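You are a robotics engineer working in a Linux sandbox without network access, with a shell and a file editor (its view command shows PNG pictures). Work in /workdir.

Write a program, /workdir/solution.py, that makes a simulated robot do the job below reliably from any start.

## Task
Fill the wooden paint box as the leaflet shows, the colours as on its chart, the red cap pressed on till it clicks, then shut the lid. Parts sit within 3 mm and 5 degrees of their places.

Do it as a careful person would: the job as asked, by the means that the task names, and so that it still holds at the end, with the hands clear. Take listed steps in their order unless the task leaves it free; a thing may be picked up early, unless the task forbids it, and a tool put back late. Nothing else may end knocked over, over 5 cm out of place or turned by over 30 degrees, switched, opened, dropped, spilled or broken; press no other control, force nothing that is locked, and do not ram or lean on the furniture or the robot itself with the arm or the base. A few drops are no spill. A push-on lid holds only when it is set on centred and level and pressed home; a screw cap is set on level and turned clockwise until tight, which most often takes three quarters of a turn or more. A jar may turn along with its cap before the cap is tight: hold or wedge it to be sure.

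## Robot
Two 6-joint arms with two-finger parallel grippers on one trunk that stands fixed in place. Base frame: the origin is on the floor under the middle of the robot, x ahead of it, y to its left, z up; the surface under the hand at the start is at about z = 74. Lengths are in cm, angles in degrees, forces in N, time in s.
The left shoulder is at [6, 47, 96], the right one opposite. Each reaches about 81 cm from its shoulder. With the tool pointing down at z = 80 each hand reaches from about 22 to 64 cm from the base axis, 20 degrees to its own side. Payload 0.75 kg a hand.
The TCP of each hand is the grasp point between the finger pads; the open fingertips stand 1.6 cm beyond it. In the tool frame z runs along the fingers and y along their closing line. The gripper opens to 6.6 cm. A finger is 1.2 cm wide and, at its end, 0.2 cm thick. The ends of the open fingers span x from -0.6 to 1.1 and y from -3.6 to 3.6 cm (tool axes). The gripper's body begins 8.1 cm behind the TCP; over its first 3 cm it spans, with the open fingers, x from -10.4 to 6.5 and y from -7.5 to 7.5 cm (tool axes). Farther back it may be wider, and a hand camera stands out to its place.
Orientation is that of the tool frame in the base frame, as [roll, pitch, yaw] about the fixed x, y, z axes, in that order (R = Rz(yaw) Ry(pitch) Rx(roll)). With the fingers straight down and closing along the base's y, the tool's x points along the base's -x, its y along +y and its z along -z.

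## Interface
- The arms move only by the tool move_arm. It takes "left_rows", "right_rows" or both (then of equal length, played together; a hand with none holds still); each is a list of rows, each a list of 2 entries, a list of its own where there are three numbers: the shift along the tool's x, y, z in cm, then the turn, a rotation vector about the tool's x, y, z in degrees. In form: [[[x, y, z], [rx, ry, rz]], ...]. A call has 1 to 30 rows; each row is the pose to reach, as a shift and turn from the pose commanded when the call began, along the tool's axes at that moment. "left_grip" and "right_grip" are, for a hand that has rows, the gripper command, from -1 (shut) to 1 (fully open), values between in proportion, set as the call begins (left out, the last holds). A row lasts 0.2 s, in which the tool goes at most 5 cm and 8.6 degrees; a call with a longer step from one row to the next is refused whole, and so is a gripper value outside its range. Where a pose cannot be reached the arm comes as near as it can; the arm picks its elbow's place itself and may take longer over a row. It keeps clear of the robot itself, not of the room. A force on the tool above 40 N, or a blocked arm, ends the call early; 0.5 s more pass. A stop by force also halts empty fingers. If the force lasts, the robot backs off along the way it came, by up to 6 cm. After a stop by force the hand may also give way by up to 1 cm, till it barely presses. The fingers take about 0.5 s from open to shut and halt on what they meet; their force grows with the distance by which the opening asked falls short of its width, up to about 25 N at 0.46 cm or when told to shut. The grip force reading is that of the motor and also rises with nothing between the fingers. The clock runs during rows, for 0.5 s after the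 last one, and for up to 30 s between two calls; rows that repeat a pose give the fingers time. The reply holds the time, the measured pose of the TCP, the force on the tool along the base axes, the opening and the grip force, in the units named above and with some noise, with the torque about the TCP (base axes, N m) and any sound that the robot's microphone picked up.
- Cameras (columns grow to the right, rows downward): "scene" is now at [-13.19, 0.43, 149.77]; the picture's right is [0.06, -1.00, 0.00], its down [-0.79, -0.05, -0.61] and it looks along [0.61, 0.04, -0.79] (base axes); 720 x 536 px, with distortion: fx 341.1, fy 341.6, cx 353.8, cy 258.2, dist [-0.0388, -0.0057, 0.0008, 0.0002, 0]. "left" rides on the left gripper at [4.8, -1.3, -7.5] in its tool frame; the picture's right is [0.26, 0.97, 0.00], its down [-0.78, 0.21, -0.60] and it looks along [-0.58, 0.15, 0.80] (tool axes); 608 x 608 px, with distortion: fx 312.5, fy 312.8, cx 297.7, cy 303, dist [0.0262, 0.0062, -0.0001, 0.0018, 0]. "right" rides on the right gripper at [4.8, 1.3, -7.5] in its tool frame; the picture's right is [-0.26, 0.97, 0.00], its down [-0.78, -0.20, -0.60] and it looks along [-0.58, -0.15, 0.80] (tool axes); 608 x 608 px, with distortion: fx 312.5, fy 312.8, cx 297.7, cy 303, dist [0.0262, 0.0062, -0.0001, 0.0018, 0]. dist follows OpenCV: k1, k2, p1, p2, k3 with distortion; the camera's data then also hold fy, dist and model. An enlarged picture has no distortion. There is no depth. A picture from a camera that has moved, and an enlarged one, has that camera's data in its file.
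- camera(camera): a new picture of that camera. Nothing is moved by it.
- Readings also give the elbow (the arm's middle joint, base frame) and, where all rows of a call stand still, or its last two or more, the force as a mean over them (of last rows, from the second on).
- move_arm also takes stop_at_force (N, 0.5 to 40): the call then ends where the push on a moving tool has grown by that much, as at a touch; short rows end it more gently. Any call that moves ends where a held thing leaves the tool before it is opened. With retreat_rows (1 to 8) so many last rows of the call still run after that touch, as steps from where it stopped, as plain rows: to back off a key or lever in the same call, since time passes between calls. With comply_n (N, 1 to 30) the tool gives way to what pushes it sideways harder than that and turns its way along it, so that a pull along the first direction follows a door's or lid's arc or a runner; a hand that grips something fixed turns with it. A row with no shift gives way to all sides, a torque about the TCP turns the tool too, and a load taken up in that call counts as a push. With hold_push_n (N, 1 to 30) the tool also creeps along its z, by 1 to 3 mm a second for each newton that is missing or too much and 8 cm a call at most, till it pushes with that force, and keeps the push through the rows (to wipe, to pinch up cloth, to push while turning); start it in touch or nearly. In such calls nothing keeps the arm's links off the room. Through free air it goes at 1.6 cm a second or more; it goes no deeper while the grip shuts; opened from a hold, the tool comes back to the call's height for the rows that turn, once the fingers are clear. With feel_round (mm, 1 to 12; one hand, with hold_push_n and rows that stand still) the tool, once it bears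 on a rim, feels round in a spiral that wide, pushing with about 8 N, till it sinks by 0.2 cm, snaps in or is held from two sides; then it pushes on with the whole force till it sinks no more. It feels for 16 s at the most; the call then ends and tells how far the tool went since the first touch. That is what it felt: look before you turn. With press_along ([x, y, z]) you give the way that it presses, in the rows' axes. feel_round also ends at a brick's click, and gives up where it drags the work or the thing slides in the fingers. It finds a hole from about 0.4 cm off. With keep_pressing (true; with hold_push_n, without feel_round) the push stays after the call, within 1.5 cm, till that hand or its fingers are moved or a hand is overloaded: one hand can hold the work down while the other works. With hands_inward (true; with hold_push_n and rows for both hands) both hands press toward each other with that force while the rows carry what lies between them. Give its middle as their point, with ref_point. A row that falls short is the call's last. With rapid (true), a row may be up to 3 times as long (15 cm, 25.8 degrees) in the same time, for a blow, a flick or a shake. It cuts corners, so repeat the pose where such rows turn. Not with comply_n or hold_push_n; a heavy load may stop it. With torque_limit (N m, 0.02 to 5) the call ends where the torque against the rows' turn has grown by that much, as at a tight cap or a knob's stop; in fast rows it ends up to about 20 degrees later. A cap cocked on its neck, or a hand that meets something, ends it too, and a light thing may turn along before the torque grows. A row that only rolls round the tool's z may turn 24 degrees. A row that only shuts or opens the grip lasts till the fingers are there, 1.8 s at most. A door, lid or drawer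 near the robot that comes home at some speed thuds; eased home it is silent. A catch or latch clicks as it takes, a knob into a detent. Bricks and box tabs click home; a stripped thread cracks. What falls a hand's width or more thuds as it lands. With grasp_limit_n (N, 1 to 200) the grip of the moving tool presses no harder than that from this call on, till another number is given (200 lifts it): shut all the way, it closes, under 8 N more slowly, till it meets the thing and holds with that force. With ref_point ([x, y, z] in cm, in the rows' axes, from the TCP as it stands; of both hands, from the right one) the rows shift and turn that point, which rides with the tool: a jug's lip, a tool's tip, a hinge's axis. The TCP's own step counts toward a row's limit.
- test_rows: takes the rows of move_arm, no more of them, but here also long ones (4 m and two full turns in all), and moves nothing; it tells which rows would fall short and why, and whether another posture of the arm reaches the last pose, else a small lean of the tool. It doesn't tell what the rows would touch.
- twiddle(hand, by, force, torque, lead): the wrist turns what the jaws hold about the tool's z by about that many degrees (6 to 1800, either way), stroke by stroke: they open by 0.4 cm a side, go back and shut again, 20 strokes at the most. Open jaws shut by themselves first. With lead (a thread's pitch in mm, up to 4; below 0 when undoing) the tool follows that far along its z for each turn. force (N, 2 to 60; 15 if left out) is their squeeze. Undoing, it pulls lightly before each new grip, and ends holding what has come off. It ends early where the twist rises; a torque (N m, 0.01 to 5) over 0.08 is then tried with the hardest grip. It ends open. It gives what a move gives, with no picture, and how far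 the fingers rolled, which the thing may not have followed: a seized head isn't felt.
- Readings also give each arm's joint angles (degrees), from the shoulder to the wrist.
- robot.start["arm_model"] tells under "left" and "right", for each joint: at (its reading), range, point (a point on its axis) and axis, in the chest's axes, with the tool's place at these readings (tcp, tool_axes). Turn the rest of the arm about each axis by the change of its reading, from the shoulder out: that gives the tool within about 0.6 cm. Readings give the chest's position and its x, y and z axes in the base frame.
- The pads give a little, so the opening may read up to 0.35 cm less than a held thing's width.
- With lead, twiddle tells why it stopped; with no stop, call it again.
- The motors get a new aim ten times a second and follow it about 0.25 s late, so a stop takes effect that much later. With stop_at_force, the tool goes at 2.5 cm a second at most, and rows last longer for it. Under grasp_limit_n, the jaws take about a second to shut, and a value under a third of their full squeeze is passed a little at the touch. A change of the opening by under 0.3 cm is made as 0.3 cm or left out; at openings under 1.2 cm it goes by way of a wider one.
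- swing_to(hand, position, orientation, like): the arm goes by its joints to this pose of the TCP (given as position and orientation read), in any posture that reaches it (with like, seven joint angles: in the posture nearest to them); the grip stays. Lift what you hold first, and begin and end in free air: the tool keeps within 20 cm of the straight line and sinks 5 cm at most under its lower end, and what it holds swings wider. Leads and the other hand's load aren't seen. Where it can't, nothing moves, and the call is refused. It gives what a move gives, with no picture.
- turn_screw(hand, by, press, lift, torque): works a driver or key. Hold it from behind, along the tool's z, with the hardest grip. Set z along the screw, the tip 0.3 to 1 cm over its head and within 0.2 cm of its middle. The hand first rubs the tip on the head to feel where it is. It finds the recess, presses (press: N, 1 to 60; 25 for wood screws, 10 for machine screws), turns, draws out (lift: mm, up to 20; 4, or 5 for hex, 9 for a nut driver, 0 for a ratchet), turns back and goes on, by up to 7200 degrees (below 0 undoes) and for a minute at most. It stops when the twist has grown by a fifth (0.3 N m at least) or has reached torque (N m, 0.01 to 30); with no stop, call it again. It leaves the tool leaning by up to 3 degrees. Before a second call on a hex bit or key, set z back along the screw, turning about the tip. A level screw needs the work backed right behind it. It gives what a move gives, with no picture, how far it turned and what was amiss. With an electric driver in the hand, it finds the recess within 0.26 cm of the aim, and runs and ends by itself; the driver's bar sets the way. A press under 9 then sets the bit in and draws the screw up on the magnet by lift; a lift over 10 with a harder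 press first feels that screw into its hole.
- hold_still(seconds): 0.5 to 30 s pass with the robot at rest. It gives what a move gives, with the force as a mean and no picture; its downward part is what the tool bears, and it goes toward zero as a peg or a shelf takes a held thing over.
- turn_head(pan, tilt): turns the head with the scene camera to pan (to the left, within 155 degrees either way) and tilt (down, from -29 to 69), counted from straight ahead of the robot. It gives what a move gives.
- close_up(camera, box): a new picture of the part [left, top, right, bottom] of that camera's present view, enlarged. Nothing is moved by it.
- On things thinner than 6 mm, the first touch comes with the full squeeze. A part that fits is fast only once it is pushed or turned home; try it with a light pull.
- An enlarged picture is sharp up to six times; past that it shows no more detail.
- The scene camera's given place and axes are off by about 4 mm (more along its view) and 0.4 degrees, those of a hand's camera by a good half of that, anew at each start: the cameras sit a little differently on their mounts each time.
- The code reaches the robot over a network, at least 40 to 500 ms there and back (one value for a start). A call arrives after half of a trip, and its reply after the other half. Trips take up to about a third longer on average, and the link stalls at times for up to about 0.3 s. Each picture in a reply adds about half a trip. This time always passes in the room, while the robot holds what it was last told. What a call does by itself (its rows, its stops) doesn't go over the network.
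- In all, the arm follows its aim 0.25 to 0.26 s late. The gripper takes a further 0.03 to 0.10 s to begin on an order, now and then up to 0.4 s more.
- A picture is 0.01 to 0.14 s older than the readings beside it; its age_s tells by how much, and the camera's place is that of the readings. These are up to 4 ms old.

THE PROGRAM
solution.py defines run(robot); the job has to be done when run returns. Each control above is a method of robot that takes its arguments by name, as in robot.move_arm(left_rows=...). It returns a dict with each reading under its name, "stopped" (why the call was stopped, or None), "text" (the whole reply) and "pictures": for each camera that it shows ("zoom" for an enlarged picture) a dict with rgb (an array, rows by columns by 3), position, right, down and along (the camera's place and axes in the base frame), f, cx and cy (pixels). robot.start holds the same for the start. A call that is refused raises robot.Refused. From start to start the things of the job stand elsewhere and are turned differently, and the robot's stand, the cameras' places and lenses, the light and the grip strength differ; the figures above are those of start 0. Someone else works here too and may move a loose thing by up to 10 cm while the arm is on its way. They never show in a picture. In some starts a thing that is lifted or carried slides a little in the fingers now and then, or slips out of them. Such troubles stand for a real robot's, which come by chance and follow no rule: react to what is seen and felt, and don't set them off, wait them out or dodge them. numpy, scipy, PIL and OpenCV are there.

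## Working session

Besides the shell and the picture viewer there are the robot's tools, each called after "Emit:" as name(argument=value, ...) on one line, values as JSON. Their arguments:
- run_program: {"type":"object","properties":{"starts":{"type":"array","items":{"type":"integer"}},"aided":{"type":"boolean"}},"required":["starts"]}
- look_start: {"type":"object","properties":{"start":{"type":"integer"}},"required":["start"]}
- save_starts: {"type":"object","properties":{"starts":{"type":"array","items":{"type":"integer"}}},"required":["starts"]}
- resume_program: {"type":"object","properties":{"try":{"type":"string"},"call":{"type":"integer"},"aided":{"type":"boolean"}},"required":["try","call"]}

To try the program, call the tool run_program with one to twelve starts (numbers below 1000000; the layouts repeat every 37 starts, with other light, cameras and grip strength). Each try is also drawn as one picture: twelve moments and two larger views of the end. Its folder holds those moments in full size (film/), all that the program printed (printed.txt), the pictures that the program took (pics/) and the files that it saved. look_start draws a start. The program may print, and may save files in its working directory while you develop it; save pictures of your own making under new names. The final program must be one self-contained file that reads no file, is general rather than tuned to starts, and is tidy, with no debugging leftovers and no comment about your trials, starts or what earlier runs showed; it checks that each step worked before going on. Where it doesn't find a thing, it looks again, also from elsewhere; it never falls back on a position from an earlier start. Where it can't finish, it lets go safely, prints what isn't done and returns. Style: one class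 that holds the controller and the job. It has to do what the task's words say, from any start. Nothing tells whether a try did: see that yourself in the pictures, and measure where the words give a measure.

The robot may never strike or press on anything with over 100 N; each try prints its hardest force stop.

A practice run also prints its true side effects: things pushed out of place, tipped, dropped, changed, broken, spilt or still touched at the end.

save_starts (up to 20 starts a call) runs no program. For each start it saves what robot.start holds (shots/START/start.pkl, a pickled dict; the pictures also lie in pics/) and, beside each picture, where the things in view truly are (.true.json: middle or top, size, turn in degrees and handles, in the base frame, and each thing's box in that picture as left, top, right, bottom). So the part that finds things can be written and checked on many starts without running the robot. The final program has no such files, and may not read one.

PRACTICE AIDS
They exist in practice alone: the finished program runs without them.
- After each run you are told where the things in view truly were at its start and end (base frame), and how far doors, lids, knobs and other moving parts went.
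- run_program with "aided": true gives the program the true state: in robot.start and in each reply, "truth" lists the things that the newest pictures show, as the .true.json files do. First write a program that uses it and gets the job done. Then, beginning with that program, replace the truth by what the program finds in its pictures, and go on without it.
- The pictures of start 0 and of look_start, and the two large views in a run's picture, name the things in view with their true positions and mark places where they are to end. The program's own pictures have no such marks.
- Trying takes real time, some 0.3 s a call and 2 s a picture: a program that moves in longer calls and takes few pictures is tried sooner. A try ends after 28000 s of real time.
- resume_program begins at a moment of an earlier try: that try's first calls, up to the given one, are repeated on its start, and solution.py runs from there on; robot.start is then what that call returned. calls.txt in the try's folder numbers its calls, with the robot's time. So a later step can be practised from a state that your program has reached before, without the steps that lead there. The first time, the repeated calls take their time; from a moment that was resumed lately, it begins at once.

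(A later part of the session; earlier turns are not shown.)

```bash
cd /workdir && sed -n 1,420p src/60_job.py
```

```text
class PaintBoxJob:
    """The controller of both arms, and the job. A step that can't go on raises RuntimeError."""

    def __init__(self, robot):
        self.robot = robot
        self.state = dict(robot.start)
        self.random = np.random.default_rng(0)
        self.lenses = {camera: view_of(picture) for camera, picture in robot.start['pictures'].items()}
        self.arms = {hand: Record(errors=np.zeros(len(ERROR_SPREAD)), mount=np.eye(4), aim=None, trim=np.zeros(6),
                                  camera=inv(self.reading(hand)) @ self.lenses[hand].pose,
                                  synced=False, astir=False, load=None, grasp=None) for hand in HANDS}
        self.box = None
        self.home = None
        self.lid = LID_OPEN
        self.room = None
        self.poses = {}
        self.placed = []
        self.refuted = []
        self.setbacks = 0
        self.clicked = False

    # Readings and pictures.

    def call(self, control, **arguments):
        try:
            self.state.update(getattr(self.robot, control)(**arguments))
        except self.robot.Refused as refusal:
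            raise RuntimeError(f'{control} was refused: {refusal}') from None
        self.clicked |= any(sound in self.state['text'].partition('heard')[2] for sound in ('click', 'snap'))
        return self.state

    def reading(self, hand):
        axes = Rotation.from_euler('xyz', self.state[f'{hand}_orientation'], degrees=True)
        return pose(self.state[f'{hand}_position'], axes.as_matrix())

    def angles(self, hand, T=None):
        """The joint readings now, or those at which the tool truly has the pose T."""
        return backward(hand, self.reading(hand)) if T is None else true_angles(hand, self.arms[hand].errors, T)

    def tool(self, hand):
        """Where the tool truly is."""
        return true_pose(hand, self.arms[hand].errors, self.angles(hand))

    def opening(self, hand):
        return self.state[f'{hand}_width']

    def lens(self, hand, tool):
        """A hand's camera as it stands with the tool at this pose."""
        arm = self.arms[hand]
        return Record(**{**vars(self.lenses[hand]), 'pose': tool @ arm.mount @ arm.camera})

    def look(self, camera, points=None):
        """A new picture with the camera's true pose, enlarged on the points if some are given."""
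        if camera in HANDS and self.arms[camera].astir:
            self.call('hold_still', seconds=2.0 if self.angles(camera)[2] < STRETCHED else 0.5)
            self.arms[camera].astir = False
        if points is None:
            view = view_of(self.call('camera', camera=camera)['pictures'][camera])
        else:
            lens = self.lens(camera, self.tool(camera)) if camera in HANDS else self.lenses[camera]
            size = np.array(lens.image.shape[1::-1])
            uv = np.clip(pixels(lens, points), 0, size)
            half = size / 2 * np.clip((np.ptp(uv, axis=0) / size).max(), 1 / 6, 0.99)
            middle = np.clip((uv.min(0) + uv.max(0)) / 2, half, size - half)
            box = [int(edge) for edge in np.r_[middle - half, middle + half]]
            view = view_of(self.call('close_up', camera=camera, box=box)['pictures']['zoom'])
        if camera in HANDS:
            arm = self.arms[camera]
            view.angles = backward(camera, view.pose @ inv(arm.camera))
            view.tool = true_pose(camera, arm.errors, view.angles)
            view.pose = view.tool @ arm.mount @ arm.camera
            view.hidden = mask_of(view, finger_shapes(view.tool, self.opening(camera)))
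        return view

    # Moving.

    def sync(self, hand):
        """Makes the commanded pose a known one; the hand is in free air."""
        arm, q = self.arms[hand], self.angles(hand)
        arm.aim = forward(hand, q - droop(q)[0])
        self.call('swing_to', hand=hand, position=arm.aim[:3, 3].tolist(),
                  orientation=Rotation.from_matrix(arm.aim[:3, :3]).as_euler('xyz', degrees=True).tolist())
        arm.synced = True

    def send(self, hand, aims, opening=None, **options):
        """Plays commanded poses; tells why the arm stopped early, if it did."""
        arm = self.arms[hand]
        arm.astir = True
        rows = [T for A, B in zip([arm.aim] + aims, aims) for T in between(A, B, 4.8, 8.2)]
        if opening is not None:
            options[f'{hand}_grip'] = float(np.clip(2 * opening / FULL_OPENING - 1, -1, 1))
        for first in range(0, len(rows), 30):
            steps = [inv(arm.aim) @ T for T in rows[first:first + 30]]
            options[f'{hand}_rows'] = [[T[:3, 3].tolist(), rotvec(T).tolist()] for T in steps]
            stopped = self.call('move_arm', **options)['stopped']
            if stopped:
                arm.aim, arm.synced = self.reading(hand), False
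                break
            arm.aim = rows[first:first + 30][-1]
        if arm.load and self.opening(hand) < 0.5 * min(PARTS[arm.load].size):
            name, arm.load = arm.load, None
            self.poses[name] = self.tool(hand) @ inv(arm.grasp)
            raise RuntimeError(f'the {name} slipped out of the fingers')
        return stopped

    def play(self, hand, poses, pushes=None, **options):
        """Takes the true tool through the poses, allowing for the joints' droop and friction."""
        arm, q = self.arms[hand], self.angles(hand)
        sense, aims = np.zeros(6), []
        for i, T in enumerate(poses):
            goal = self.angles(hand, T)
            if pushes is not None:
                goal = goal + give(hand, goal, pushes[i])
            sense = np.where(np.abs(goal - q) > 0.04, np.clip((goal - q) / 0.15, -1, 1), sense)
            sag, band = droop(goal)
            aims.append(forward(hand, goal - sag + sense * band + arm.trim))
            q = goal
        return self.send(hand, aims, **options)

    def move(self, hand, T, step=2.5, **options):
        """Goes straight to a pose."""
        return self.play(hand, between(self.tool(hand), T, step, 2.2 * step), **options)

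    def settle(self, hand, T, within=0.12, tries=4):
        """Brings the fingertips to a pose in free air by the readings; tells how far off they are."""
        arm = self.arms[hand]
        for attempt in range(tries + 1):
            error = inv(T) @ self.tool(hand)
            off = max(norm(carry(error, TIP) - TIP), 0.12 * norm(rotvec(error)))
            if off < within or attempt == tries or self.move(hand, T):
                return off
            arm.trim += np.clip(0.5 * (self.angles(hand, T) - self.angles(hand)), -0.3, 0.3)

    def grip(self, hand, opening, **options):
        """Opens or shuts the fingers where the hand is."""
        self.send(hand, [self.arms[hand].aim] * 3, opening, **options)
        return self.opening(hand)

    def part_blocks(self, *but):
        """The loose parts and those in the box, as blocks."""
        poses = {**self.poses, **{name: self.box @ seat_of(name) for name in self.placed}}
        return [(T, PARTS[name].size) for name, T in poses.items() if name not in but]

    def obstacles(self, *but):
        """The plinth, the box's deck and lid and the parts, as blocks."""
        blocks = [plinth()] + self.part_blocks(*but)
        if self.box is not None:
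            blocks += lid_walls(self.box, self.lid) + box_blocks(self.box)[:1] * ('deck' not in but)
        return blocks

    def outline(self, hand):
        """Points on the gripper and on what it holds, in the tool frame."""
        arm = self.arms[hand]
        points = list(gripper_points(self.opening(hand)))
        if arm.load:
            points.append(carry(inv(arm.grasp), hull_points(PARTS[arm.load].size)))
        return np.vstack(points)

    def free_run(self, hand, path, points, blocks, margin, start=None, spare=1.0):
        """How many of these poses the arm can pass smoothly, with the points clear of the blocks."""
        last = start
        for done, T in enumerate(path):
            q = self.angles(hand, T)
            if (slack(q) < spare or last is not None and np.abs(q - last).max() > 40
                    or gap(np.vstack([carry(T, points), forearm_points(hand, q)]), blocks) < margin):
                return done
            last = q
        return len(path)

    def route(self, hand, goal, floor):
        """A free way up, across with nothing lower than the floor, and down to the goal."""
        start, points, blocks = self.tool(hand), self.outline(hand), self.obstacles(self.arms[hand].load)
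        margin = 0.7 if self.arms[hand].errors.any() else 2.5
        near_start, near_goal = (min(margin, gap(carry(T, points), blocks) - 0.15) for T in (start, goal))
        spare = min(0.0, slack(self.angles(hand)) - 0.5)
        middle = (start[:2, 3] + goal[:2, 3]) / 2
        vias = [None] + list(middle + self.random.uniform((-22, -18), (8, 18), (40, 2)))

        def length(option):
            rise, via, spin = option
            spots = np.array([start[:2, 3]] + [via] * (via is not None) + [goal[:2, 3]])
            over_floor = self.arms[hand].load is not None and via is not None and via[0] < self.room.front + 4
            return norm(np.diff(spots, axis=0)).sum() + 5 * rise + 0.01 * abs(spin) + 100 * over_floor

        options = [(rise, via, spin) for rise in (0, 1, 3, 8, 14, 20) for via in vias for spin in (0, 360, -360)]
        for rise, via, spin in sorted(options, key=length):
            a, b = (drawn_in(hand, raised(T, max(0, floor + rise - carry(T, points)[:, 2].min()))) for T in (start, goal))
            path = [start]
            for leg, room in ((between(start, a), near_start),
                              ([drawn_in(hand, T) for T in sweep(a, b, via, spin)], min(near_start, near_goal)),
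                              (between(b, goal), near_goal)):
                if self.free_run(hand, leg, points, blocks, room, self.angles(hand, path[-1]), spare) < len(leg):
                    break
                path += leg
            else:
                return path[1:]
        raise RuntimeError(f'the {hand} arm has no free way')

    def travel(self, hand, goal, floor=TABLE + 5, **options):
        """Goes to a pose by a free way."""
        arm = self.arms[hand]
        if not arm.synced:
            self.sync(hand)
        arm.trim[:] = 0
        stopped = self.play(hand, self.route(hand, goal, floor), **options)
        if stopped:
            raise RuntimeError(f'the {hand} arm was stopped on its way: {stopped}')

    def park(self, hand):
        """Takes an arm out of the scene camera's view and out of the other arm's way."""
        goal = pose((27, -SENSE[hand] * 58, 101), leaning(180, -10))
        if norm(self.tool(hand)[:3, 3] - goal[:3, 3]) > 4:
            self.travel(hand, goal, TABLE + 8)

    # Finding the box, and by it the arms' errors.

    def deck_model(self, step=0.25):
        """The edge model of the box's lower half with the parts that are in it."""
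        def edges(eye):
            found = [deck_edges(eye, self.placed, step)]
            for name in self.placed:
                own = moved(seat_of(name), PARTS[name].edges(eye - seat_of(name)[:3, 3]))
                found.append(own[own[:, 2] > 0.1][::int(step / 0.05)])
            found = np.vstack(found)
            for name in self.placed:
                found = found[~behind(found[:, :3], eye, seat_of(name), PARTS[name].size, -0.15)]
            return found

        return edges

    def find_box(self):
        """Finds the box in the scene camera's view, with both arms out of the way."""
        for hand in HANDS:
            self.park(hand)
        for area in ((25, 70, -24, 20), (20, 75, -50, 0), (20, 75, 0, 50)):
            view = self.look('scene', np.array([(x, y, DECK) for x in area[:2] for y in np.add(area[2:], (-8, 8))]))
            guesses = search(view, self.deck_model(0.7), area, DECK, np.arange(0, 360, 3), 4)
            fits = [fit(view, guess.pose, self.deck_model(), freedom(np.eye(4), (0.3, 0.3, 0), (0, 0, 2)))
                    for guess in guesses]
            best = max(fits, key=lambda found: found.count)
            if best.met > 0.45:
                self.box = best.pose
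                return view
        raise RuntimeError('the box is not to be seen')

    def viewpoints(self, hand, points, tries):
        """Tool poses above the lid's height, those from which most of the points show first."""
        options, body = [], np.vstack(gripper_points(FULL_OPENING))
        middle = np.r_[points.mean(0)[:2], DECK]
        for _ in range(tries):
            x, y, z, azimuth, lean, roll = self.random.uniform((-20, -20, 21, 0, -15, -20), (10, 20, 26, 360, 40, 20))
            T = pose(middle + (x, y, z), leaning(azimuth, lean) @ turn(X, roll))
            q = self.angles(hand, T)
            if slack(q) < 4 or abs(q[3]) > 70 or carry(T, body)[:, 2].min() < DECK + 18:
                continue
            lens = self.lens(hand, T)
            uv = pixels(lens, points)
            free = inside(lens, uv, 30) & ((uv[:, 1] < 210) | (np.abs(uv[:, 0] - 304) < 90))
            free &= ~behind(points, lens.pose[:3, 3], *box_blocks(self.box)[1], 0.5)
            options.append(Record(pose=T, hand=hand, share=free.mean(), posture=q * (2, 1, 1, 1.5, 1.5, 0.7),
                                  distance=norm(lens.pose[:3, 3] - middle)))
        return sorted(options, key=lambda option: option.distance / 200 - option.share)

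    def tour(self, hand, count):
        """Tool poses from which the deck shows, as unlike each other as may be."""
        options = self.viewpoints(hand, carry(self.box, deck_edges(20 * Z, step=1.5)[:, :3]), 4000)
        options = options[:max(4 * count, len(options) // 5)]
        chosen = options[:1]
        while len(chosen) < min(count, len(options)):
            chosen.append(max(options, key=lambda option: min(norm(option.posture - other.posture) for other in chosen)))
        return [option.pose for option in sorted(chosen, key=lambda option: option.posture[5])]

    def calibrate(self, hand):
        """Learns how the camera sits by the fingers, and the arm's errors by views of the box."""
        arm = self.arms[hand]
        for _ in range(3):
            box, sightings, mounts = self.box, [], []
            for T in self.tour(hand, 7):
                self.travel(hand, T, DECK + 18, opening=FULL_OPENING)
                view = self.look(hand)
                found = fit(view, box, self.deck_model(), freedom(inv(box) @ view.tool, 0.6, 3.5))
                if found.met > 0.6:
                    sightings.append((view.angles, inv(view.pose) @ found.pose))
                view.pose, view.hidden = arm.camera, 0 * view.hidden
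                fingers = fit(view, np.eye(4), finger_edges, freedom(arm.camera, (0.17, 0.17, 0.25), 0.25))
                if fingers.met > 0.7:
                    mounts.append(np.r_[fingers.pose[:3, 3], rotvec(fingers.pose)])
            self.find_box()
            if len(sightings) < 5 or not mounts or shift_between(box, self.box) > 0.5:
                continue
            middle = np.median(mounts, 0)
            mount = inv(pose(middle[:3], turn(middle[3:])))

            def misses(errors):
                poses = [inv(box) @ true_pose(hand, errors, q) @ mount @ arm.camera @ seen for q, seen in sightings]
                return np.array([np.r_[T[:3, 3] / 0.08, rotvec(T) / 0.2] for T in poses])

            errors = least_squares(lambda e: np.r_[misses(e).ravel(), e / ERROR_SPREAD], arm.errors,
                                   loss='soft_l1', f_scale=2).x
            if (np.abs(misses(errors)).max(1) < 3).sum() >= 5:
                arm.errors, arm.mount = errors, mount
                return
        raise RuntimeError(f'the {hand} arm could not be calibrated')

    def sight_box(self, hand, view=None):
        """Corrects the box's pose from a hand's camera; tells whether the box was where it should be."""
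        view = view or self.look(hand)
        near, whole = carry(inv(self.box) @ view.tool, TIP) * (1, 1, 0), self.deck_model(0.15)

        def model(eye):
            edges = whole(eye)
            return edges[norm(edges[:, :3] - near) < 10]

        tries = [(self.box, freedom(pose(near), (off, off, 0.2), (0.3, 0.3, 3.5 * off))) for off in (0.3, 0.6)]
        best = best_fit(view, model, tries, 0.85, 2.0)
        self.note('box', 'box', view, best, self.box)
        if best.met < 0.6 or best.count < 60:
            return False
        self.box = best.pose
        return True

    def require_box(self, hand, view, T, size):
        """Corrects the box's pose from a picture with a part before it, or else from a wider one."""
        for wider in (False, True):
            view = self.look(hand) if wider else Record(**vars(view))
            view.hidden = np.maximum(view.hidden, mask_of(view, [carry(T, hull_points(size))]))
            if self.sight_box(hand, view):
                return
        raise RuntimeError('the box is not where it was')

    # Bringing the box within both arms' reach.

    def survey_room(self):
        """Finds the table's free stretch round the box: its front edge, its right and left limits."""
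        view, scale = self.look('scene'), 3
        x, y = self.box[:2, 3]
        points, image, _ = plan_view(view, (15, x + 14, y - 32, y + 32), TABLE, scale)
        flat_points, eye = points.reshape(-1, 3), view.pose[:3, 3]
        hidden = np.any([behind(flat_points, eye, *block, 1.2) for block in box_blocks(self.box)], 0)
        hidden = hidden.reshape(points.shape[:2])
        hue = np.log(cv2.medianBlur(image, 5) + 8)
        hue -= hue.mean(2, keepdims=True)
        beside = cv2.dilate(hidden.astype(np.uint8), np.ones((5 * scale,) * 2)).astype(bool) & ~hidden
        colours = hue[beside][::5]
        mat = colours[(norm(colours[:, None] - colours[::5]) < 0.08).sum(1).argmax()]
        share = hue @ mat / (mat @ mat)
        free = (share > 0.5) & (norm(hue - share[..., None] * mat) < 0.6 * norm(mat))
        xs, ys = points[:, 0, 0], points[0, :, 1]
        rows = (free | hidden)[:, np.abs(ys - y) < 10].mean(1) > 0.6
        front = xs[np.convolve(rows, np.ones(2 * scale), 'valid').argmax()]
        within = (xs > front + 3) & (xs < front + 30)
        taken = (~free & ~hidden)[within].mean(0) > 0.12
        right, left = ys[taken & (ys < y - 6)].max(initial=y - 25), ys[taken & (ys > y + 6)].min(initial=y + 25)
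        self.room = Record(front=front, right=right, left=left)

    def in_room(self, x, y, yaw):
        """The box's pose nearest to this one that stands well on the table and clear of everything."""
        base, lid = (carry(T, hull_points(size)) for T, size in box_blocks(flat(0, 0, DECK, yaw)))
        points = np.vstack([base, lid])
        sides = points[points[:, 2] < DECK + 0.5, 1]
        low, high = self.room.right + 1 - sides.min(), self.room.left - 1 - sides.max()
        weight = (base.mean(0) + lid.mean(0)) / 2
        x = max(x, self.room.front + 9 - min(weight[0], 0), PLINTH_FRONT + 4 - points[points[:, 2] < PLINTH_TOP + 2, 0].min())
        return flat(x, np.clip(y, low, high) if low < high else (low + high) / 2, DECK, yaw)

    def best_place(self):
        """The pose of the box, open toward the paints, in which its pockets and lid are best reached."""
        here, options = self.box, []
        for yaw, y in product((-95, -110, -125), (-3, 3, 9)):
            place = self.in_room(37, y, yaw)
            if any(shift_between(place, other) < 2 for _, other in options):
                continue
            self.box = self.home = place
            cost = 2 * 6 * np.exp(-self.lid_stroke(place, LID_OPEN).ease / 5) + 0.01 * abs(wrap(yaw - yaw_of(here)))
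            for name, handover in (('yellow', (0, 8)), ('blue', (0, 8)), ('black', (0, 8)), ('dish', (3, 0)), ('brush', (3, 0))):
                cost += min((self.hold_costs(name).min((1, 2)) + handover).min(), 50)
            options.append((cost, place))
        self.box = here
        self.note('goals', 'box', [(round(c, 1), T[:2, 3].round(1), round(yaw_of(T))) for c, T in options])
        return min(options, key=lambda option: option[0])[1]

    def box_path(self, overhang):
        """The poses through which the box slides home; it turns where it hangs little over the table's edge."""
        here = flat(*self.box[:2, 3], DECK, yaw_of(self.box))
        spin = wrap(yaw_of(self.home) - yaw_of(here))
        yaws = yaw_of(here) + np.linspace(0, spin, int(abs(spin) / 5) + 2)
        extent = max(np.abs(turn(Z, yaw)[0, :2]) @ (BOX_LENGTH / 2, BOX_WIDTH / 2) for yaw in yaws)
        x = max(min(self.room.front + extent - overhang, here[0, 3]), self.home[0, 3])
        path = [here]
        for T in [self.in_room(x, self.home[1, 3], yaw) for yaw in yaws] + [self.home]:
            path += between(path[-1], T, 1.5)
        return path[1:]

    def best_stroke(self, path):
        """The hand and the hold that take the box farthest along the path."""
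        best, lid = None, box_blocks(np.eye(4))[1:]
        filling = [(seat_of(name), PARTS[name].size) for name in self.placed]
        for (x, y), azimuths, span in pinches():
            points = np.vstack(gripper_points(span + 1.6))
            for azimuth, lean, hand in product(azimuths, (-15, 0, 10, 20, 30, 38), HANDS):
                hold = tips_at((x, y, 0.45 * np.sin(np.radians(abs(lean))) - 0.6), leaning(azimuth, lean))
                if (gap(carry(hold, points), lid) < 1.0 or gap(carry(hold, points), filling) < 0.1
                        or slack(self.angles(hand, raised(self.box @ hold, 4))) < 1):
                    continue
                done, last = -1, None
                for box in [self.box] + path:
                    if not self.free_run(hand, [box @ hold], points, [plinth(), box_blocks(box)[1]], 1.0, last):
                        break
                    done, last = done + 1, self.angles(hand, box @ hold)
                merit = done - 0.2 * np.hypot(x, y - 3) - 0.04 * abs(lean - 10)
                if done > 0 and (best is None or merit > best.merit):
                    best = Record(merit=merit, hand=hand, hold=hold, span=span, path=path[:done])
        if best is None:
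            raise RuntimeError('the box is out of reach')
        return best

    def slide_box(self, stroke):
        """Takes hold of the box and slides it along a stroke."""
        hand, hold, arm = stroke.hand, stroke.hold, self.arms[stroke.hand]
        planned = self.box
```

```bash
cd /workdir && sed -n 420,760p src/60_job.py
```

```text
        planned = self.box
        self.travel(hand, raised(self.box @ hold, 3.5), opening=min(stroke.span + 1.8, FULL_OPENING))
        if not self.sight_box(hand) or shift_between(planned, self.box) > 1.5:
            return
        self.settle(hand, raised(self.box @ hold, 1.0), 0.2)
        self.move(hand, self.box @ hold, 0.5)
        self.settle(hand, self.box @ hold, 0.15, 2)
        self.note('stroke', hand, hold[:3, 3], carry(hold, TIP), stroke.span, len(stroke.path))
        if abs(self.grip(hand, 0, grasp_limit_n=200) - stroke.span) < 0.5:
            hold, done = raised(inv(self.box) @ self.tool(hand), 0.15), 0
            for _ in range(len(stroke.path)):
                lag = shift_between(self.tool(hand), stroke.path[max(done - 1, 0)] @ hold)
                if done == len(stroke.path) and lag < 0.8:
                    break
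                onward = stroke.path[done:done + 2] if lag < 3 else []
                done += len(onward)
                poses = [box @ hold for box in onward or stroke.path[done - 1:done]]
                stopped = self.play(hand, poses)
                self.note('slide', hand, done, 'lag %.1f' % lag, self.angles(hand, poses[-1]) - self.angles(hand), arm.trim, self.opening(hand), self.state[hand + '_contact_force'], show(inv(poses[-1]) @ self.tool(hand)))
                if stopped or abs(self.opening(hand) - stroke.span) > 0.6:
                    break
                behind_by = self.angles(hand, poses[-1]) - self.angles(hand)
                arm.trim = np.clip(arm.trim + 0.5 * behind_by, -MOST_TRIM, MOST_TRIM)
        arm.trim[:] = 0
        self.box = self.tool(hand) @ inv(hold)
        self.move(hand, self.tool(hand))
        self.grip(hand, stroke.span + 1.2)
        self.move(hand, drawn_in(hand, raised(self.tool(hand), 3)), 1)

    def fetch_box(self, play):
        """Slides the box home, where both arms can work in it, unless it is there but for some play."""
        for attempt in range(ATTEMPTS):
            off = inv(self.home) @ self.box
            if max(norm(off[:2, 3]), abs(yaw_of(off)) / 4) < play + 0.2 * attempt:
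                return
            try:
                self.slide_box(self.best_stroke(self.box_path(2.5 + 0.7 * attempt)))
            except RuntimeError as setback:
                print(f'Trying again: {setback}.')
                self.free_hands()
            self.find_box()
            self.note('got', 'box', show(self.box), show(self.home))

    # Finding the parts.

    def assign(self, tiles, names, tumbled, decoys):
        """Notes where parts lie: those that stand upright and show plainly, or any that may be made out."""
        pans = [name for name in names if name in COLOURS]
        for group in [pans] * bool(pans) + [[name] for name in reversed(names) if name not in pans]:
            part = ANY_PAN if len(group) > 1 else PARTS[group[0]]
            rests = attitudes(part) + askew(part) if tumbled else [np.eye(4)]
            least = 0.45 if len(rests) > 1 else 0.35 if tumbled else 0.68
            taken = self.part_blocks(*group) + decoys
            found = [seen for rest in rests for seen in sightings(tiles, part, rest, len(group) + 3, taken)]
            options = [(seen.merit - 2 * discord(seen.view, PARTS[name], seen.pose), name, seen)
                       for name, seen in product(group, found)]
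            self.note('merit', group, options)
            chosen = {}
            for merit, name, seen in sorted(options, key=lambda option: -option[0]):
                if merit > least and name not in chosen and all(norm(seen.spot - spot) > 2 for spot in chosen.values()):
                    chosen[name] = seen.spot
                    self.poses[name] = self.grounded(seen.pose, seen.view.pose[:3, 3])

    def spot(self, tiles, wanted, decoys=(), tumbled=True):
        """Finds the wanted parts in tiles, and tells whether it found all.

        The other pans are found anew, so that none is taken for another.
        """
        pans = [name for name in COLOURS if name in self.poses and name not in wanted and set(wanted) & set(COLOURS)]
        self.assign(tiles, wanted + pans, False, list(decoys))
        if tumbled:
            self.assign(tiles, [name for name in wanted if name not in self.poses], True, list(decoys))
        return all(name in self.poses for name in wanted)

    def over_box(self, T):
        return (np.abs(carry(inv(self.box), T[:3, 3])[:2]) < (BOX_LENGTH / 2, BOX_WIDTH / 2)).all()

    def grounded(self, T, eye):
        """A pose as it is seen from the eye, brought up along the line of sight if it lies on the box."""
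        sight = eye - T[:3, 3]
        lifted = pose(sight * (BOX_HEIGHT - 0.8) / sight[2]) @ T
        return lifted if self.over_box(lifted) else T

    def part_model(self, name, T):
        """The edge model of a part that lies at T, without what the deck hides of it."""
        def edges(eye):
            found = PARTS[name].edges(eye)
            points, eye = (carry(inv(self.box) @ T, p) for p in (found[:, :3], eye))
            passing = (points + (eye - points) * (points[:, 2:] / (points[:, 2:] - eye[2])))[:, :2]
            x, y, length, width = POCKETS.get(name, POCKETS['pot'])
            through = (np.abs(passing - (x, y)) < (length / 2 - 0.05, width / 2 - 0.05)).all(1)
            return found[(points[:, 2] > 0.1) | through & (PARTS[name].period == 360)]

        return edges if self.over_box(T) else PARTS[name].edges

    def cells(self, size):
        """Splits the mat into cells (front, back, right, left) of at most this size."""
        room = self.room
        xs, ys = (np.linspace(low, high, int((high - low) / size) + 2)
                  for low, high in ((room.front - 3, room.front + 35), (room.right - 35, room.left + 32)))
        return [(*x, *y) for x, y in product(zip(xs, xs[1:]), zip(ys, ys[1:]))]

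    def tile(self, camera, cell):
        """A picture of a cell, with what the lid hides marked in it."""
        view = self.look(camera, np.array(list(product(np.add(cell[:2], (-3, 3)), np.add(cell[2:], (-3, 3)), [DECK]))))
        lid, size = box_blocks(self.box)[1]
        view.hidden = np.maximum(view.hidden, mask_of(view, [carry(lid, hull_points(size))]))
        return view, cell

    def survey(self, names, decoys=()):
        """Looks for parts all over the mat with the scene camera; tells whether it found all."""
        for hand in HANDS:
            self.park(hand)
        return self.spot([self.tile('scene', cell) for cell in self.cells(27)], names, decoys)

    def overlook(self, points):
        """Takes the hand that gets the best view of the points over them, and gives that hand, if any."""
        options = [option for hand in HANDS for option in self.viewpoints(hand, points, 600)[:1]]
        best = max(options, key=lambda option: option.share, default=None)
        if best is None or best.share < 0.3:
            return None
        self.park(HANDS[best.hand == 'left'])
        self.travel(best.hand, best.pose, TABLE + 8, opening=FULL_OPENING)
        return best.hand

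    def scout(self, name, cell, decoys):
        """Looks for a part in a cell with a hand's camera; tells whether it found it."""
        hand = self.overlook(np.array(list(product(np.linspace(*cell[:2], 4), np.linspace(*cell[2:], 4), [DECK]))))
        return hand is not None and self.spot([self.tile(hand, cell)], [name], decoys)

    def locate(self, name):
        """Looks for a part again: round where it was, all over the mat, and cell by cell from the hands."""
        x, y = self.poses.pop(name, self.box)[:2, 3]
        decoys = [(T, (1, 1, 3)) for other, T in self.refuted if other == name]
        cells = sorted(self.cells(13), key=lambda cell: np.hypot(np.mean(cell[:2]) - x, np.mean(cell[2:]) - y))
        return (self.spot([self.tile('scene', (x - 13, x + 13, y - 13, y + 13))], [name], decoys, tumbled=False)
                or self.scout(name, (x - 6, x + 6, y - 6, y + 6), decoys[:-1])
                or len(decoys) < 4 and self.survey([name], decoys)
                or any(self.scout(name, cell, decoys) for cell in cells))

    def look_at(self, hand, T, size, margin):
        """A hand camera's picture, enlarged on a block and a margin round it."""
        return self.look(hand, carry(raised(T, -margin / 2), hull_points(np.add(size, (2 * margin, 2 * margin, margin)))))

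    def sight_part(self, hand, name, off):
        """Corrects a loose part's pose from a hand's camera; tells whether it lies about where it should."""
        part, guess = PARTS[name], self.poses[name]
        view = self.look_at(hand, guess, part.size, 0.6 + 2.5 * off)
        sight = unit(self.lenses['scene'].pose[:3, 3] - guess[:3, 3])
        tries = [(pose(shift * sight) @ guess, leeway(part, (0.7 * off, 0.7 * off, 0.5 * off), 1, 8 * off))
                 for shift in (0, off, -off)] + [(guess, leeway(part, 1.3 * off, 20 * off, 12 * off))]
        found = best_fit(view, self.part_model(name, guess), tries, 0.8)
        again = fit(view, found.pose, self.part_model(name, found.pose), leeway(part, 0.4 * off, 20 * off, 6 * off))
        found = again if again.met > found.met + 0.04 else found
        self.note('sight', name, view, found, guess)
        if (found.met < 0.5 or found.count < 30 or discord(view, part, found.pose) > 0.3
                or shift_between(guess, found.pose, 0) > 4 * off + 0.3):
            return False
        self.poses[name] = found.pose
        return True

    def note(self, *what):
        pass

    # Choosing how to take hold.

    def strain(self, hand, poses, points, blocks):
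        """What speaks against these tool poses: joints near their ends, things near the gripper."""
        cost = 0.0
        for T in poses:
            q = self.angles(hand, T)
            if slack(q) < 2:
                return np.inf
            fingers, body = (carry(T, part) for part in points)
            wide = min(gap(np.vstack([body, forearm_points(hand, q)]), blocks), body[:, 2].min() - TABLE - 1)
            close = min(gap(fingers, blocks), fingers[:, 2].min() - TABLE)
            if wide < 0.3 or close < -0.15:
                return np.inf
            cost = max(cost, 6 * np.exp(-slack(q) / 8) + 4 * max(0, 1.3 - wide) + 12 * max(0, 0.35 - close))
        return cost

    def surroundings(self, name, T):
        """What the fingers must keep off round a part that lies at T, as blocks."""
        lowest = carry(T, hull_points(PARTS[name].size))[:, 2].min()
        ground = flat(*T[:2, 3], min(lowest, BOARD) - 5.1), (8, 8, 5)
        return self.obstacles(name) + [ground]

    def hold_costs(self, name, T=None):
        """The cost of each hold (hand, azimuth, lean) on a part that lies at T, or that goes into the box."""
        part, blocks = PARTS[name], [] if T is None else self.surroundings(name, T)
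        costs = np.full((2, len(part.azimuths), len(LEANS)), np.inf)
        for (i, hand), (j, azimuth), (k, lean) in product(*map(enumerate, (HANDS, part.azimuths, LEANS))):
            grasp = grasp_of(part, azimuth, lean)
            tool = (self.box @ seat_of(name) if T is None else T) @ grasp
            if tool[2, 2] > -0.68 or abs(tool[2, 1]) > 0.55 or slack(self.angles(hand, raised(tool, 4))) < 0:
                continue
            if T is None:
                costs[i, j, k] = self.corners(hand, name, grasp)[0][0]
            else:
                costs[i, j, k] = self.strain(hand, [tool], gripper_points(width_in(part, grasp) + 0.9), blocks)
            costs[i, j, k] += (lean / 25) ** 2 / 2 + 6 * (1 + tool[2, 2])
        return costs

    def corners(self, hand, name, grasp):
        """The costs of taking a part into its place in this grasp, each with the corner that goes first."""
        points = gripper_points(width_in(PARTS[name], grasp) + 0.2)
        blocks = self.obstacles(name, 'deck', 'pot' if name == 'cap' else name)
        drift = self.box[:3, :3].T @ (self.box[:3, 3] - self.home[:3, 3])
        stages = (-0.3, PARTS[name].bite, 1), (0, depth_of(name) - 0.1, 1), (0.05, depth_of(name) - 0.1, 0.2)
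        options = []
        for corner in product((1, -1), (1,) if PARTS[name].period == 360 else (1, -1)):
            poses = [self.box @ entry(name, corner, *stage) @ grasp for stage in stages]
            options.append((self.strain(hand, poses, points, blocks) + 0.15 * way_of(name, corner) @ drift, corner))
        return sorted(options)

    def resting_places(self, name, count):
        """Poses on the bare mat, clear of the box, where a part may be put down on its way."""
        part, T, room, places = PARTS[name], self.poses[name], self.room, []
        rests = attitudes(part) if tilt_of(T) > 60 else [np.eye(4)]
        for _ in range(40 * count):
            x, y, yaw = self.random.uniform((room.front + 2, room.right, 0), (room.front + 30, room.left, 360))
            place = flat(x, y, TABLE, yaw) @ rests[len(places) % len(rests)]
            points = carry(place, hull_points(part.size))
            if (len(places) < count and gap(points, self.obstacles(name)) > 2.5 and points[:, 0].min() > room.front
                    and room.right + 1.5 < points[:, 1].min() and points[:, 1].max() < room.left - 1.5):
                places.append(place)
        return places

    def plan(self, name):
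        """The hand and grasp for a part, and where to put it down first if no grasp takes it into the box."""
        part = PARTS[name]
        step = 360 // len(part.azimuths)

        def link(here, there):
            costs = np.array([np.roll(here, -yaw // step, 1) + there for yaw in range(0, 360, part.period)])
            return costs.min(), np.unravel_index(costs.argmin(), costs.shape)

        start, T = min(((self.hold_costs(name, T), T) for T in rolls_of(part, self.poses[name])), key=lambda option: option[0].min())
        end = self.hold_costs(name)
        start = start + self.random.uniform(0, 2 * max(self.setbacks - 1, 0), start.shape[:2] + (1,))
        cost, choice, place = *link(start, end), None
        if cost > 16:
            places = self.resting_places(name, 30)
            tables = [self.hold_costs(name, place) for place in places]
            last = [link(table, end)[0] for table in tables]
            for table, spot, direct in zip(tables, places, last):
                onward = min([direct] + [link(table, other)[0] + 6 + rest for other, rest in zip(tables, last)])
                first, how = link(start, table)
                if first + 6 + onward < cost:
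                    cost, choice, place = first + 6 + onward, how, spot
        if cost == np.inf:
            raise RuntimeError(f'no hold was found for the {name}')
        turned, hand, azimuth, lean = choice
        self.poses[name] = T @ flat(0, 0, 0, turned * part.period)
        return Record(hand=HANDS[hand], grasp=grasp_of(part, part.azimuths[azimuth], LEANS[lean]), place=place, cost=cost)

    # Taking a part and putting it in.

    def approach(self, name):
        """Brings a hand over a part and measures the part from there; gives the plan that fits it."""
        for _ in range(3):
            plan = self.plan(name)
            self.note('plan', name, plan)
            hand, points = plan.hand, gripper_points(width_in(PARTS[name], plan.grasp) + 0.9)
            self.park(HANDS[hand == 'left'])
            self.travel(hand, raised(self.poses[name] @ plan.grasp, 4), TABLE + 4, opening=FULL_OPENING)
            if not self.sight_part(hand, name, 0.5):
                self.refuted.append((name, flat(*carry(self.poses[name], PARTS[name].size[2] / 2 * Z)[:2], TABLE)))
                raise RuntimeError(f'the {name} is not where it was')
            fingers = carry(self.poses[name] @ plan.grasp, points[0])
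            for other, T in list(self.poses.items()):
                if other != name and gap(fingers, [(T, PARTS[other].size)]) < 0.9:
                    self.sight_part(hand, other, 0.4)
            if self.strain(hand, [self.poses[name] @ plan.grasp], points, self.surroundings(name, self.poses[name])) < 8:
                break
        return plan

    def take(self, name, hand, grasp):
        """Picks a part up from close above it."""
        part, arm, blocks = PARTS[name], self.arms[hand], self.surroundings(name, self.poses[name])
        width = width_in(part, grasp)
        opening = max(width + np.array([0.9, 1.2, 1.6]), key=lambda opening: min(
            (opening - width) / 2, gap(carry(self.poses[name] @ grasp, gripper_points(opening)[0]), blocks)))
        self.move(hand, raised(self.poses[name] @ grasp, 1.6), opening=opening)
        if not self.sight_part(hand, name, 0.15):
            raise RuntimeError(f'the {name} has moved')
        goal = self.poses[name] @ grasp
        self.settle(hand, raised(goal, 1.0), 0.2, 2)
        self.move(hand, goal, 0.5)
        if self.settle(hand, goal, 0.15, 3) > 0.4:
            raise RuntimeError(f'the fingers did not get round the {name}')
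        held = inv(self.tool(hand)) @ self.poses[name]
        self.note('grip', name, inv(goal) @ self.tool(hand))
        if not 0.6 * width < self.grip(hand, 0, grasp_limit_n=part.force) < width + 0.3:
            self.grip(hand, opening)
            raise RuntimeError(f'the {name} was not gripped')
        if part.period != 30:
            held = about(TIP, turn(np.degrees(np.cross(held[:3, :3] @ grasp[:3, 1], Y)))) @ held
        arm.load, arm.grasp = name, inv(pose(-carry(held, part.pinch * Z)[1] * Y) @ held)
        self.move(hand, drawn_in(hand, raised(self.tool(hand), 3)), 1.0)

    def sight_load(self, hand, view):
        """Measures how the held part sits in the fingers; tells whether it was seen there."""
        arm, part = self.arms[hand], PARTS[self.arms[hand].load]
        guess = view.tool @ inv(arm.grasp)
        found = fit(view, guess, part.edges, leeway(part, 0.08, 2, 1))
        if found.met < 0.7:
            slid = fit(view, guess, part.edges, leeway(part, 0.3, 8, 4))
            found = slid if slid.met > found.met + 0.08 else found
        self.note('load', arm.load, view, found, guess)
        if found.met > 0.4:
            arm.grasp = inv(found.pose) @ view.tool
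        return found.met > 0.4

    def sight_pocket(self, hand):
        """Measures the held part and the box round its place in one picture."""
        arm = self.arms[hand]
        size = PARTS[arm.load].size
        view = self.look_at(hand, self.box @ seat_of(arm.load), size, 3.5)
        if not self.sight_load(hand, view):
            raise RuntimeError(f'the {arm.load} does not sit in the fingers as it should')
        self.require_box(hand, view, view.tool @ inv(arm.grasp), size)

    def let_go(self, hand, play):
        """Opens the fingers a little, with no push left on them, and lifts the hand off."""
        arm = self.arms[hand]
        name, self.poses[arm.load], arm.load = arm.load, self.tool(hand) @ inv(arm.grasp), None
        arm.trim[:] = 0
        self.move(hand, self.tool(hand))
        self.grip(hand, width_in(PARTS[name], arm.grasp) + 2 * play)
        self.move(hand, raised(self.tool(hand), 1.2), 0.4)
        self.move(hand, drawn_in(hand, raised(self.tool(hand), 2.5)), opening=FULL_OPENING)

    def set_down(self, hand, place):
        """Puts the held part down on the mat."""
        arm = self.arms[hand]
        self.travel(hand, raised(place @ arm.grasp, 2), TABLE + 4)
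        self.sight_load(hand, self.look_at(hand, self.tool(hand) @ inv(arm.grasp), PARTS[arm.load].size, 1))
        self.move(hand, raised(place @ arm.grasp, -0.4), 0.4)
        self.let_go(hand, 0.5)
```

```bash
cd /workdir && sed -n 760,1060p src/60_job.py
```

```text
    def enter(self, hand, corner):
        """Lowers a corner of the held part into its place, pushes it to its stop, sinks it and levels the part.

        Tells whether the part went all the way down.
        """
        arm, name = self.arms[hand], self.arms[hand].load
        bite, play, full = PARTS[name].bite, PARTS[name].play, depth_of(name)
        way, low, stop = way_of(name, corner), low_corner(name, corner), play + 0.07

        def tool(*stage):
            return self.box @ entry(name, corner, *stage) @ arm.grasp

        def glide(first, last, rows):
            """Goes between two stages of shift, depth, share of the tilt, sideways and downward push."""
            stages = np.linspace(first, last, rows)
            self.play(hand, [tool(*stage[:3]) for stage in stages],
                      [side * self.box[:3, :3] @ way - down * Z for side, down in stages[:, 3:]])
            return inv(self.box @ seat_of(name)) @ self.tool(hand) @ inv(arm.grasp)

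        self.travel(hand, tool(-0.3, -1.6), TABLE + 4)
        self.sight_pocket(hand)
        self.settle(hand, tool(-0.3, -0.3), 0.15, 3)
        self.note('stage', name, hand, 'over', corner)
        self.move(hand, tool(-0.3, bite), 0.2)
        self.settle(hand, tool(-0.3, bite), 0.1, 3)
        self.note('stage', name, hand, 'settled', corner)
        for push in (0.9, 1.8):
            glide((-0.15, bite, 1, push / 3, 0), (stop, bite + 0.05, 1, push, 0.5), 3)
            self.note('stage', name, hand, 'pushed', corner)
            off = glide((stop, bite + 0.15, 1, push, 1), (stop, full, 1, push, 4), 4)
            self.note('stage', name, hand, 'sunk', corner)
            miss = carry(off, low) - low
            if miss[2] < 0.25:
                off = glide((stop, full, 0.9, 0.9, 4), (play, full, 0, 0.3, 4), 8)
                self.note('stage', name, hand, 'seat', corner)
                break
            if (miss * np.sign(way)).max() > stop + 0.25:
                break
        if miss[2] >= 0.25 or off[2, 3] > full / 2 + 0.05:
            return False
        self.box = self.box @ pose(off[:3, 3] * (1, 1, 0) - play * way)
        if play > 0.1:
            self.settle(hand, tool(0, full - 0.3, 0), 0.08)
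            glide((0, full - 0.1, 0, 0, 0), (0, full, 0, 0, 2), 2)
        return True

    def insert(self, hand):
        """Puts the held part into its place, with another corner first if it doesn't go in."""
        arm, name = self.arms[hand], self.arms[hand].load
        options = self.corners(hand, name, arm.grasp)
        options = [corner for cost, corner in options if cost <= options[0][0] + 5]
        self.clicked &= name != 'cap'
        for turns in (0, 0, 1, 2):
            if self.enter(hand, options[(turns + self.setbacks) % len(options)]):
                if name == 'cap':
                    self.press(hand, self.tool(hand), 24)
                return self.let_go(hand, 0.25)
            arm.trim[:] = 0
            self.move(hand, raised(self.tool(hand), 1.8), 0.6)
        raise RuntimeError(f'the {name} does not go into its place')

    def press(self, hand, T, most):
        """Presses down ever harder from a pose, till the cap clicks."""
        for force in range(6, most + 1, 6):
            if self.clicked or self.play(hand, [T] * 3, [(less - force) * Z for less in (4, 2, 0)]):
                break
            self.note('press', 'cap', force, show(inv(T) @ self.tool(hand)), self.state[hand + '_contact_force'])

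    def press_cap(self):
        """Presses the cap on with the shut fingertips."""
        cap, costs = PARTS['cap'], self.hold_costs('cap')
        side, azimuth, lean = np.unravel_index(costs.argmin(), costs.shape)
        hand, axes = HANDS[side], self.box @ grasp_of(cap, cap.azimuths[azimuth], LEANS[lean])
        self.park(HANDS[1 - side])
        self.travel(hand, tips_at(carry(self.box @ seat_of('cap'), (cap.size[2] + 3) * Z), axes), opening=FULL_OPENING)
        self.require_box(hand, self.look(hand), self.box @ seat_of('cap'), cap.size)
        top = tips_at(carry(self.box @ seat_of('cap'), cap.size[2] * Z), axes)
        self.grip(hand, 0, grasp_limit_n=200)
        self.settle(hand, raised(top, 1))
        self.move(hand, top, 0.4)
        self.press(hand, top, 36)
        self.move(hand, drawn_in(hand, raised(top, 3)), 1.0)

    def sits(self, view, name):
        """Whether a picture shows a part in its place."""
        part, seat = PARTS[name], self.box @ seat_of(name)
        snug, loose = (fit(view, seat, self.part_model(name, seat), twists) for twists in (
            leeway(part, (0.04 + part.play, 0.08, 0.05), 0.4, 0.5), leeway(part, 0.1 + part.play, 3, 1.5)))
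        found = loose if loose.met > snug.met + 0.12 else snug
        self.note('seated', name, view, found, seat)
        self.note('snug', name, 'snug %.2f loose %.2f discord %.2f' % (snug.met, loose.met, discord(view, part, seat)), show(inv(seat) @ loose.pose))
        return found.met > 0.55 and misfit(name, inv(seat) @ found.pose) < 0.22

    def seated(self, name, hand=None):
        """Looks whether a part sits in its place, with the given hand's camera or from a hand brought over it."""
        seat, size = self.box @ seat_of(name), PARTS[name].size
        if norm(self.poses[name][:3, 3] - seat[:3, 3]) > 1.5:
            return False
        hand = hand or self.overlook(carry(seat, hull_points(np.add(size, (5, 5, 0)))))
        if hand is None:
            raise RuntimeError(f'the place of the {name} is out of sight')
        view = self.look_at(hand, seat, size, 3.5)
        self.require_box(hand, view, self.poses[name], size)
        return self.sits(view, name)

    def free_hands(self):
        """Lifts the hands clear, and puts back whatever they still hold."""
        for hand, arm in self.arms.items():
            if self.tool(hand)[2, 3] < DECK + 5:
                arm.trim[:] = 0
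                self.move(hand, drawn_in(hand, raised(self.tool(hand), 3)), 1.0)
            if arm.load:
                self.set_down(hand, self.poses[arm.load])

    def advance(self, name):
        """Takes a part one step on: into the box, or to a spot on the way. Tells whether it is in."""
        if self.seated(name):
            return True
        plan = self.approach(name)
        self.take(name, plan.hand, plan.grasp)
        if plan.place is not None:
            self.set_down(plan.hand, plan.place)
            return False
        self.insert(plan.hand)
        return self.seated(name, plan.hand)

    def put_in(self, name):
        """Takes a part to its place in the box, and starts anew from wherever it is after a setback."""
        known, self.setbacks = name in self.poses, 0
        for _ in range(ATTEMPTS):
            try:
                if not known:
                    self.free_hands()
                    self.find_box()
                    self.fetch_box(3.5)
                    known = self.locate(name)
                if not known:
                    break
                if self.advance(name):
                    if name == 'cap' and not self.clicked:
                        self.press_cap()
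                    self.placed.append(name)
                    del self.poses[name]
                    return
            except RuntimeError as setback:
                print(f'Trying again: {setback}.')
                self.note('ERR', name, setback)
                known, self.setbacks = False, self.setbacks + 1
        raise RuntimeError(f'the {name} could not be put in' if name in self.poses else f'the {name} is not to be seen')

    # Shutting the lid.

    def lid_stroke(self, box, angle):
        """The hand, and its poses in the box's frame, that best take the lid down by its tab."""
        fingers, body = gripper_points(TAB_WIDTH)
        points = np.vstack([fingers[fingers[:, 2] < 0], body])
        best = Record(ease=0, hand=None)
        for hand, azimuth, first, last in product(HANDS, (270, 90), range(15, 80, 5), range(20, 50, 5)):
            def hold(a):
                return tab_hold(a, azimuth, np.interp(a, (0, 60, LID_OPEN), (last, (first + last) / 2, first)))

            ease = np.inf
            for a in np.linspace(angle, 0, 7):
                T = box @ hold(a)
                q = self.angles(hand, T)
                ease = min(ease, slack(q))
                if ease <= best.ease:
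                    break
                near = np.vstack([carry(T, points), forearm_points(hand, q)])
                ease = min(ease, 25 * gap(near, [plinth()] + box_blocks(box, a)))
            if ease > best.ease:
                best = Record(ease=ease, hand=hand, holds=[hold(a) for a in np.r_[np.arange(angle, 6, -2), np.arange(min(angle, 6), -1.1, -0.4)]])
        return best

    def sight_lid(self, view, angles):
        """Measures the lid's angle, and by it the box's pose; tells whether the lid was seen near one of the angles."""
        tries = [(self.box @ lid_frame(angle), np.vstack([freedom(inv(lid_frame(angle)), (0.3, 0.3, 0.1), (0, 0, 1.5)),
                                                          freedom(np.eye(4), 0, (2, 0, 0))])) for angle in angles]
        found = best_fit(view, lid_edges, tries, 0.85)
        self.note('box', 'lid', view, found, tries[0][0])
        if found.met < 0.5:
            return False
        self.lid = np.degrees(np.arctan2(-found.pose[2, 1], found.pose[2, 2]))
        self.box = found.pose @ inv(lid_frame(self.lid))
        return True

    def find_lid(self):
        """Finds how far the lid is open, with both arms out of the way."""
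        for hand in HANDS:
            self.park(hand)
        view = self.look('scene', carry(self.box, hull_points((BOX_LENGTH + 3, BOX_WIDTH + 10, BOX_WIDTH))))
        if not self.sight_lid(view, np.arange(0, LID_OPEN + 1, 4)):
            self.find_box()
            self.lid = LID_OPEN
        self.note('lid', 'angle', self.lid, show(self.box))

    def lower_lid(self, force):
        """Pinches the lid's tab lightly, so that it can turn between the fingers, and eases the lid home."""
        stroke = self.lid_stroke(self.box, self.lid)
        if stroke.hand is None:
            raise RuntimeError('the lid is out of reach')
        hand, first = stroke.hand, stroke.holds[0]
        self.travel(hand, self.box @ first @ pose(-3.5 * Z), opening=FULL_OPENING)
        if not self.sight_lid(self.look(hand), [self.lid]):
            raise RuntimeError('the lid is not where it was')
        poses = [self.box @ hold for hold in stroke.holds]
        self.settle(hand, poses[0] @ pose(-1.8 * Z), 0.2)
        self.move(hand, poses[0], 0.4)
        self.settle(hand, poses[0])
        self.grip(hand, 0, grasp_limit_n=force)
        self.note('tab', hand, stroke.ease, self.opening(hand))
        for done in range(0, len(poses), 15):
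            if abs(self.opening(hand) - TAB_WIDTH) > 0.4 or self.play(hand, poses[done:done + 15]):
                break
            self.note('lid', hand, show(inv(poses[done:done + 15][-1]) @ self.tool(hand)), self.opening(hand))
            self.lid = max(self.lid - 30, 0)
        self.move(hand, self.tool(hand))
        self.grip(hand, TAB_WIDTH + 2)
        self.move(hand, self.tool(hand) @ pose(-3.5 * Z), 1.0)

    def shut_lid(self):
        """Lowers the lid till it is seen to be shut."""
        for attempt in range(ATTEMPTS):
            try:
                self.lower_lid(min(10 + 4 * attempt, 22))
            except RuntimeError as setback:
                print(f'Trying again: {setback}.')
            self.find_lid()
            if self.lid < 2:
                return
        raise RuntimeError('the lid does not shut')

    # The job.

    def prepare(self):
        """Learns the room and the arms, finds the parts and brings the box within reach."""
        self.find_box()
        self.survey_room()
        self.note('room', 'box', show(self.box), vars(self.room))
        for hand in HANDS:
            self.calibrate(hand)
        self.survey(ORDER)
        self.note('survey', 'missing', [name for name in ORDER if name not in self.poses])
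        self.home = self.best_place()
        self.fetch_box(1.5)
        self.survey(ORDER)
        self.note('survey', 'missing', [name for name in ORDER if name not in self.poses])

    def review(self):
        """Looks the box over, and takes the parts that don't seem to sit in it off the list."""
        self.find_box()
        view = self.look('scene', carry(self.box, hull_points((BOX_LENGTH + 1, BOX_WIDTH + 1, 2))))
        for name in list(self.placed):
            if not (name == 'pot' and 'cap' in self.placed or self.sits(view, name)):
                self.placed.remove(name)
                self.poses[name] = self.box @ seat_of(name)

    def fill(self):
        """Puts in the parts that aren't in the box yet, in the leaflet's order."""
        for name in ORDER:
            if name not in self.placed and (name != 'cap' or 'pot' in self.placed):
                try:
                    self.put_in(name)
                except RuntimeError as failure:
                    print(f'Left for now: {failure}.')
                    self.free_hands()
                self.note('done', name)

    def work(self):
        """Does the job; if it can't be finished, lets go and tells what is left."""
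        try:
            self.prepare()
            self.note('done', 'ready')
            self.fill()
            self.review()
            self.fill()
            if len(self.placed) == len(ORDER):
                self.find_box()
                self.shut_lid()
        except RuntimeError as failure:
            print(f'Stopped: {failure}.')
        try:
            self.free_hands()
            for hand in HANDS:
                self.park(hand)
        except RuntimeError as failure:
            print(f'The hands could not be cleared: {failure}.')
        left = [f'putting in the {name}' for name in ORDER if name not in self.placed]
        left += ['hearing the cap click'] * (not self.clicked) + ['shutting the lid'] * int(self.lid >= 2)
        print(f'Not done: {", ".join(left)}.' if left else 'The paint box is filled and shut.')


def run(robot):
    PaintBoxJob(robot).work()
```

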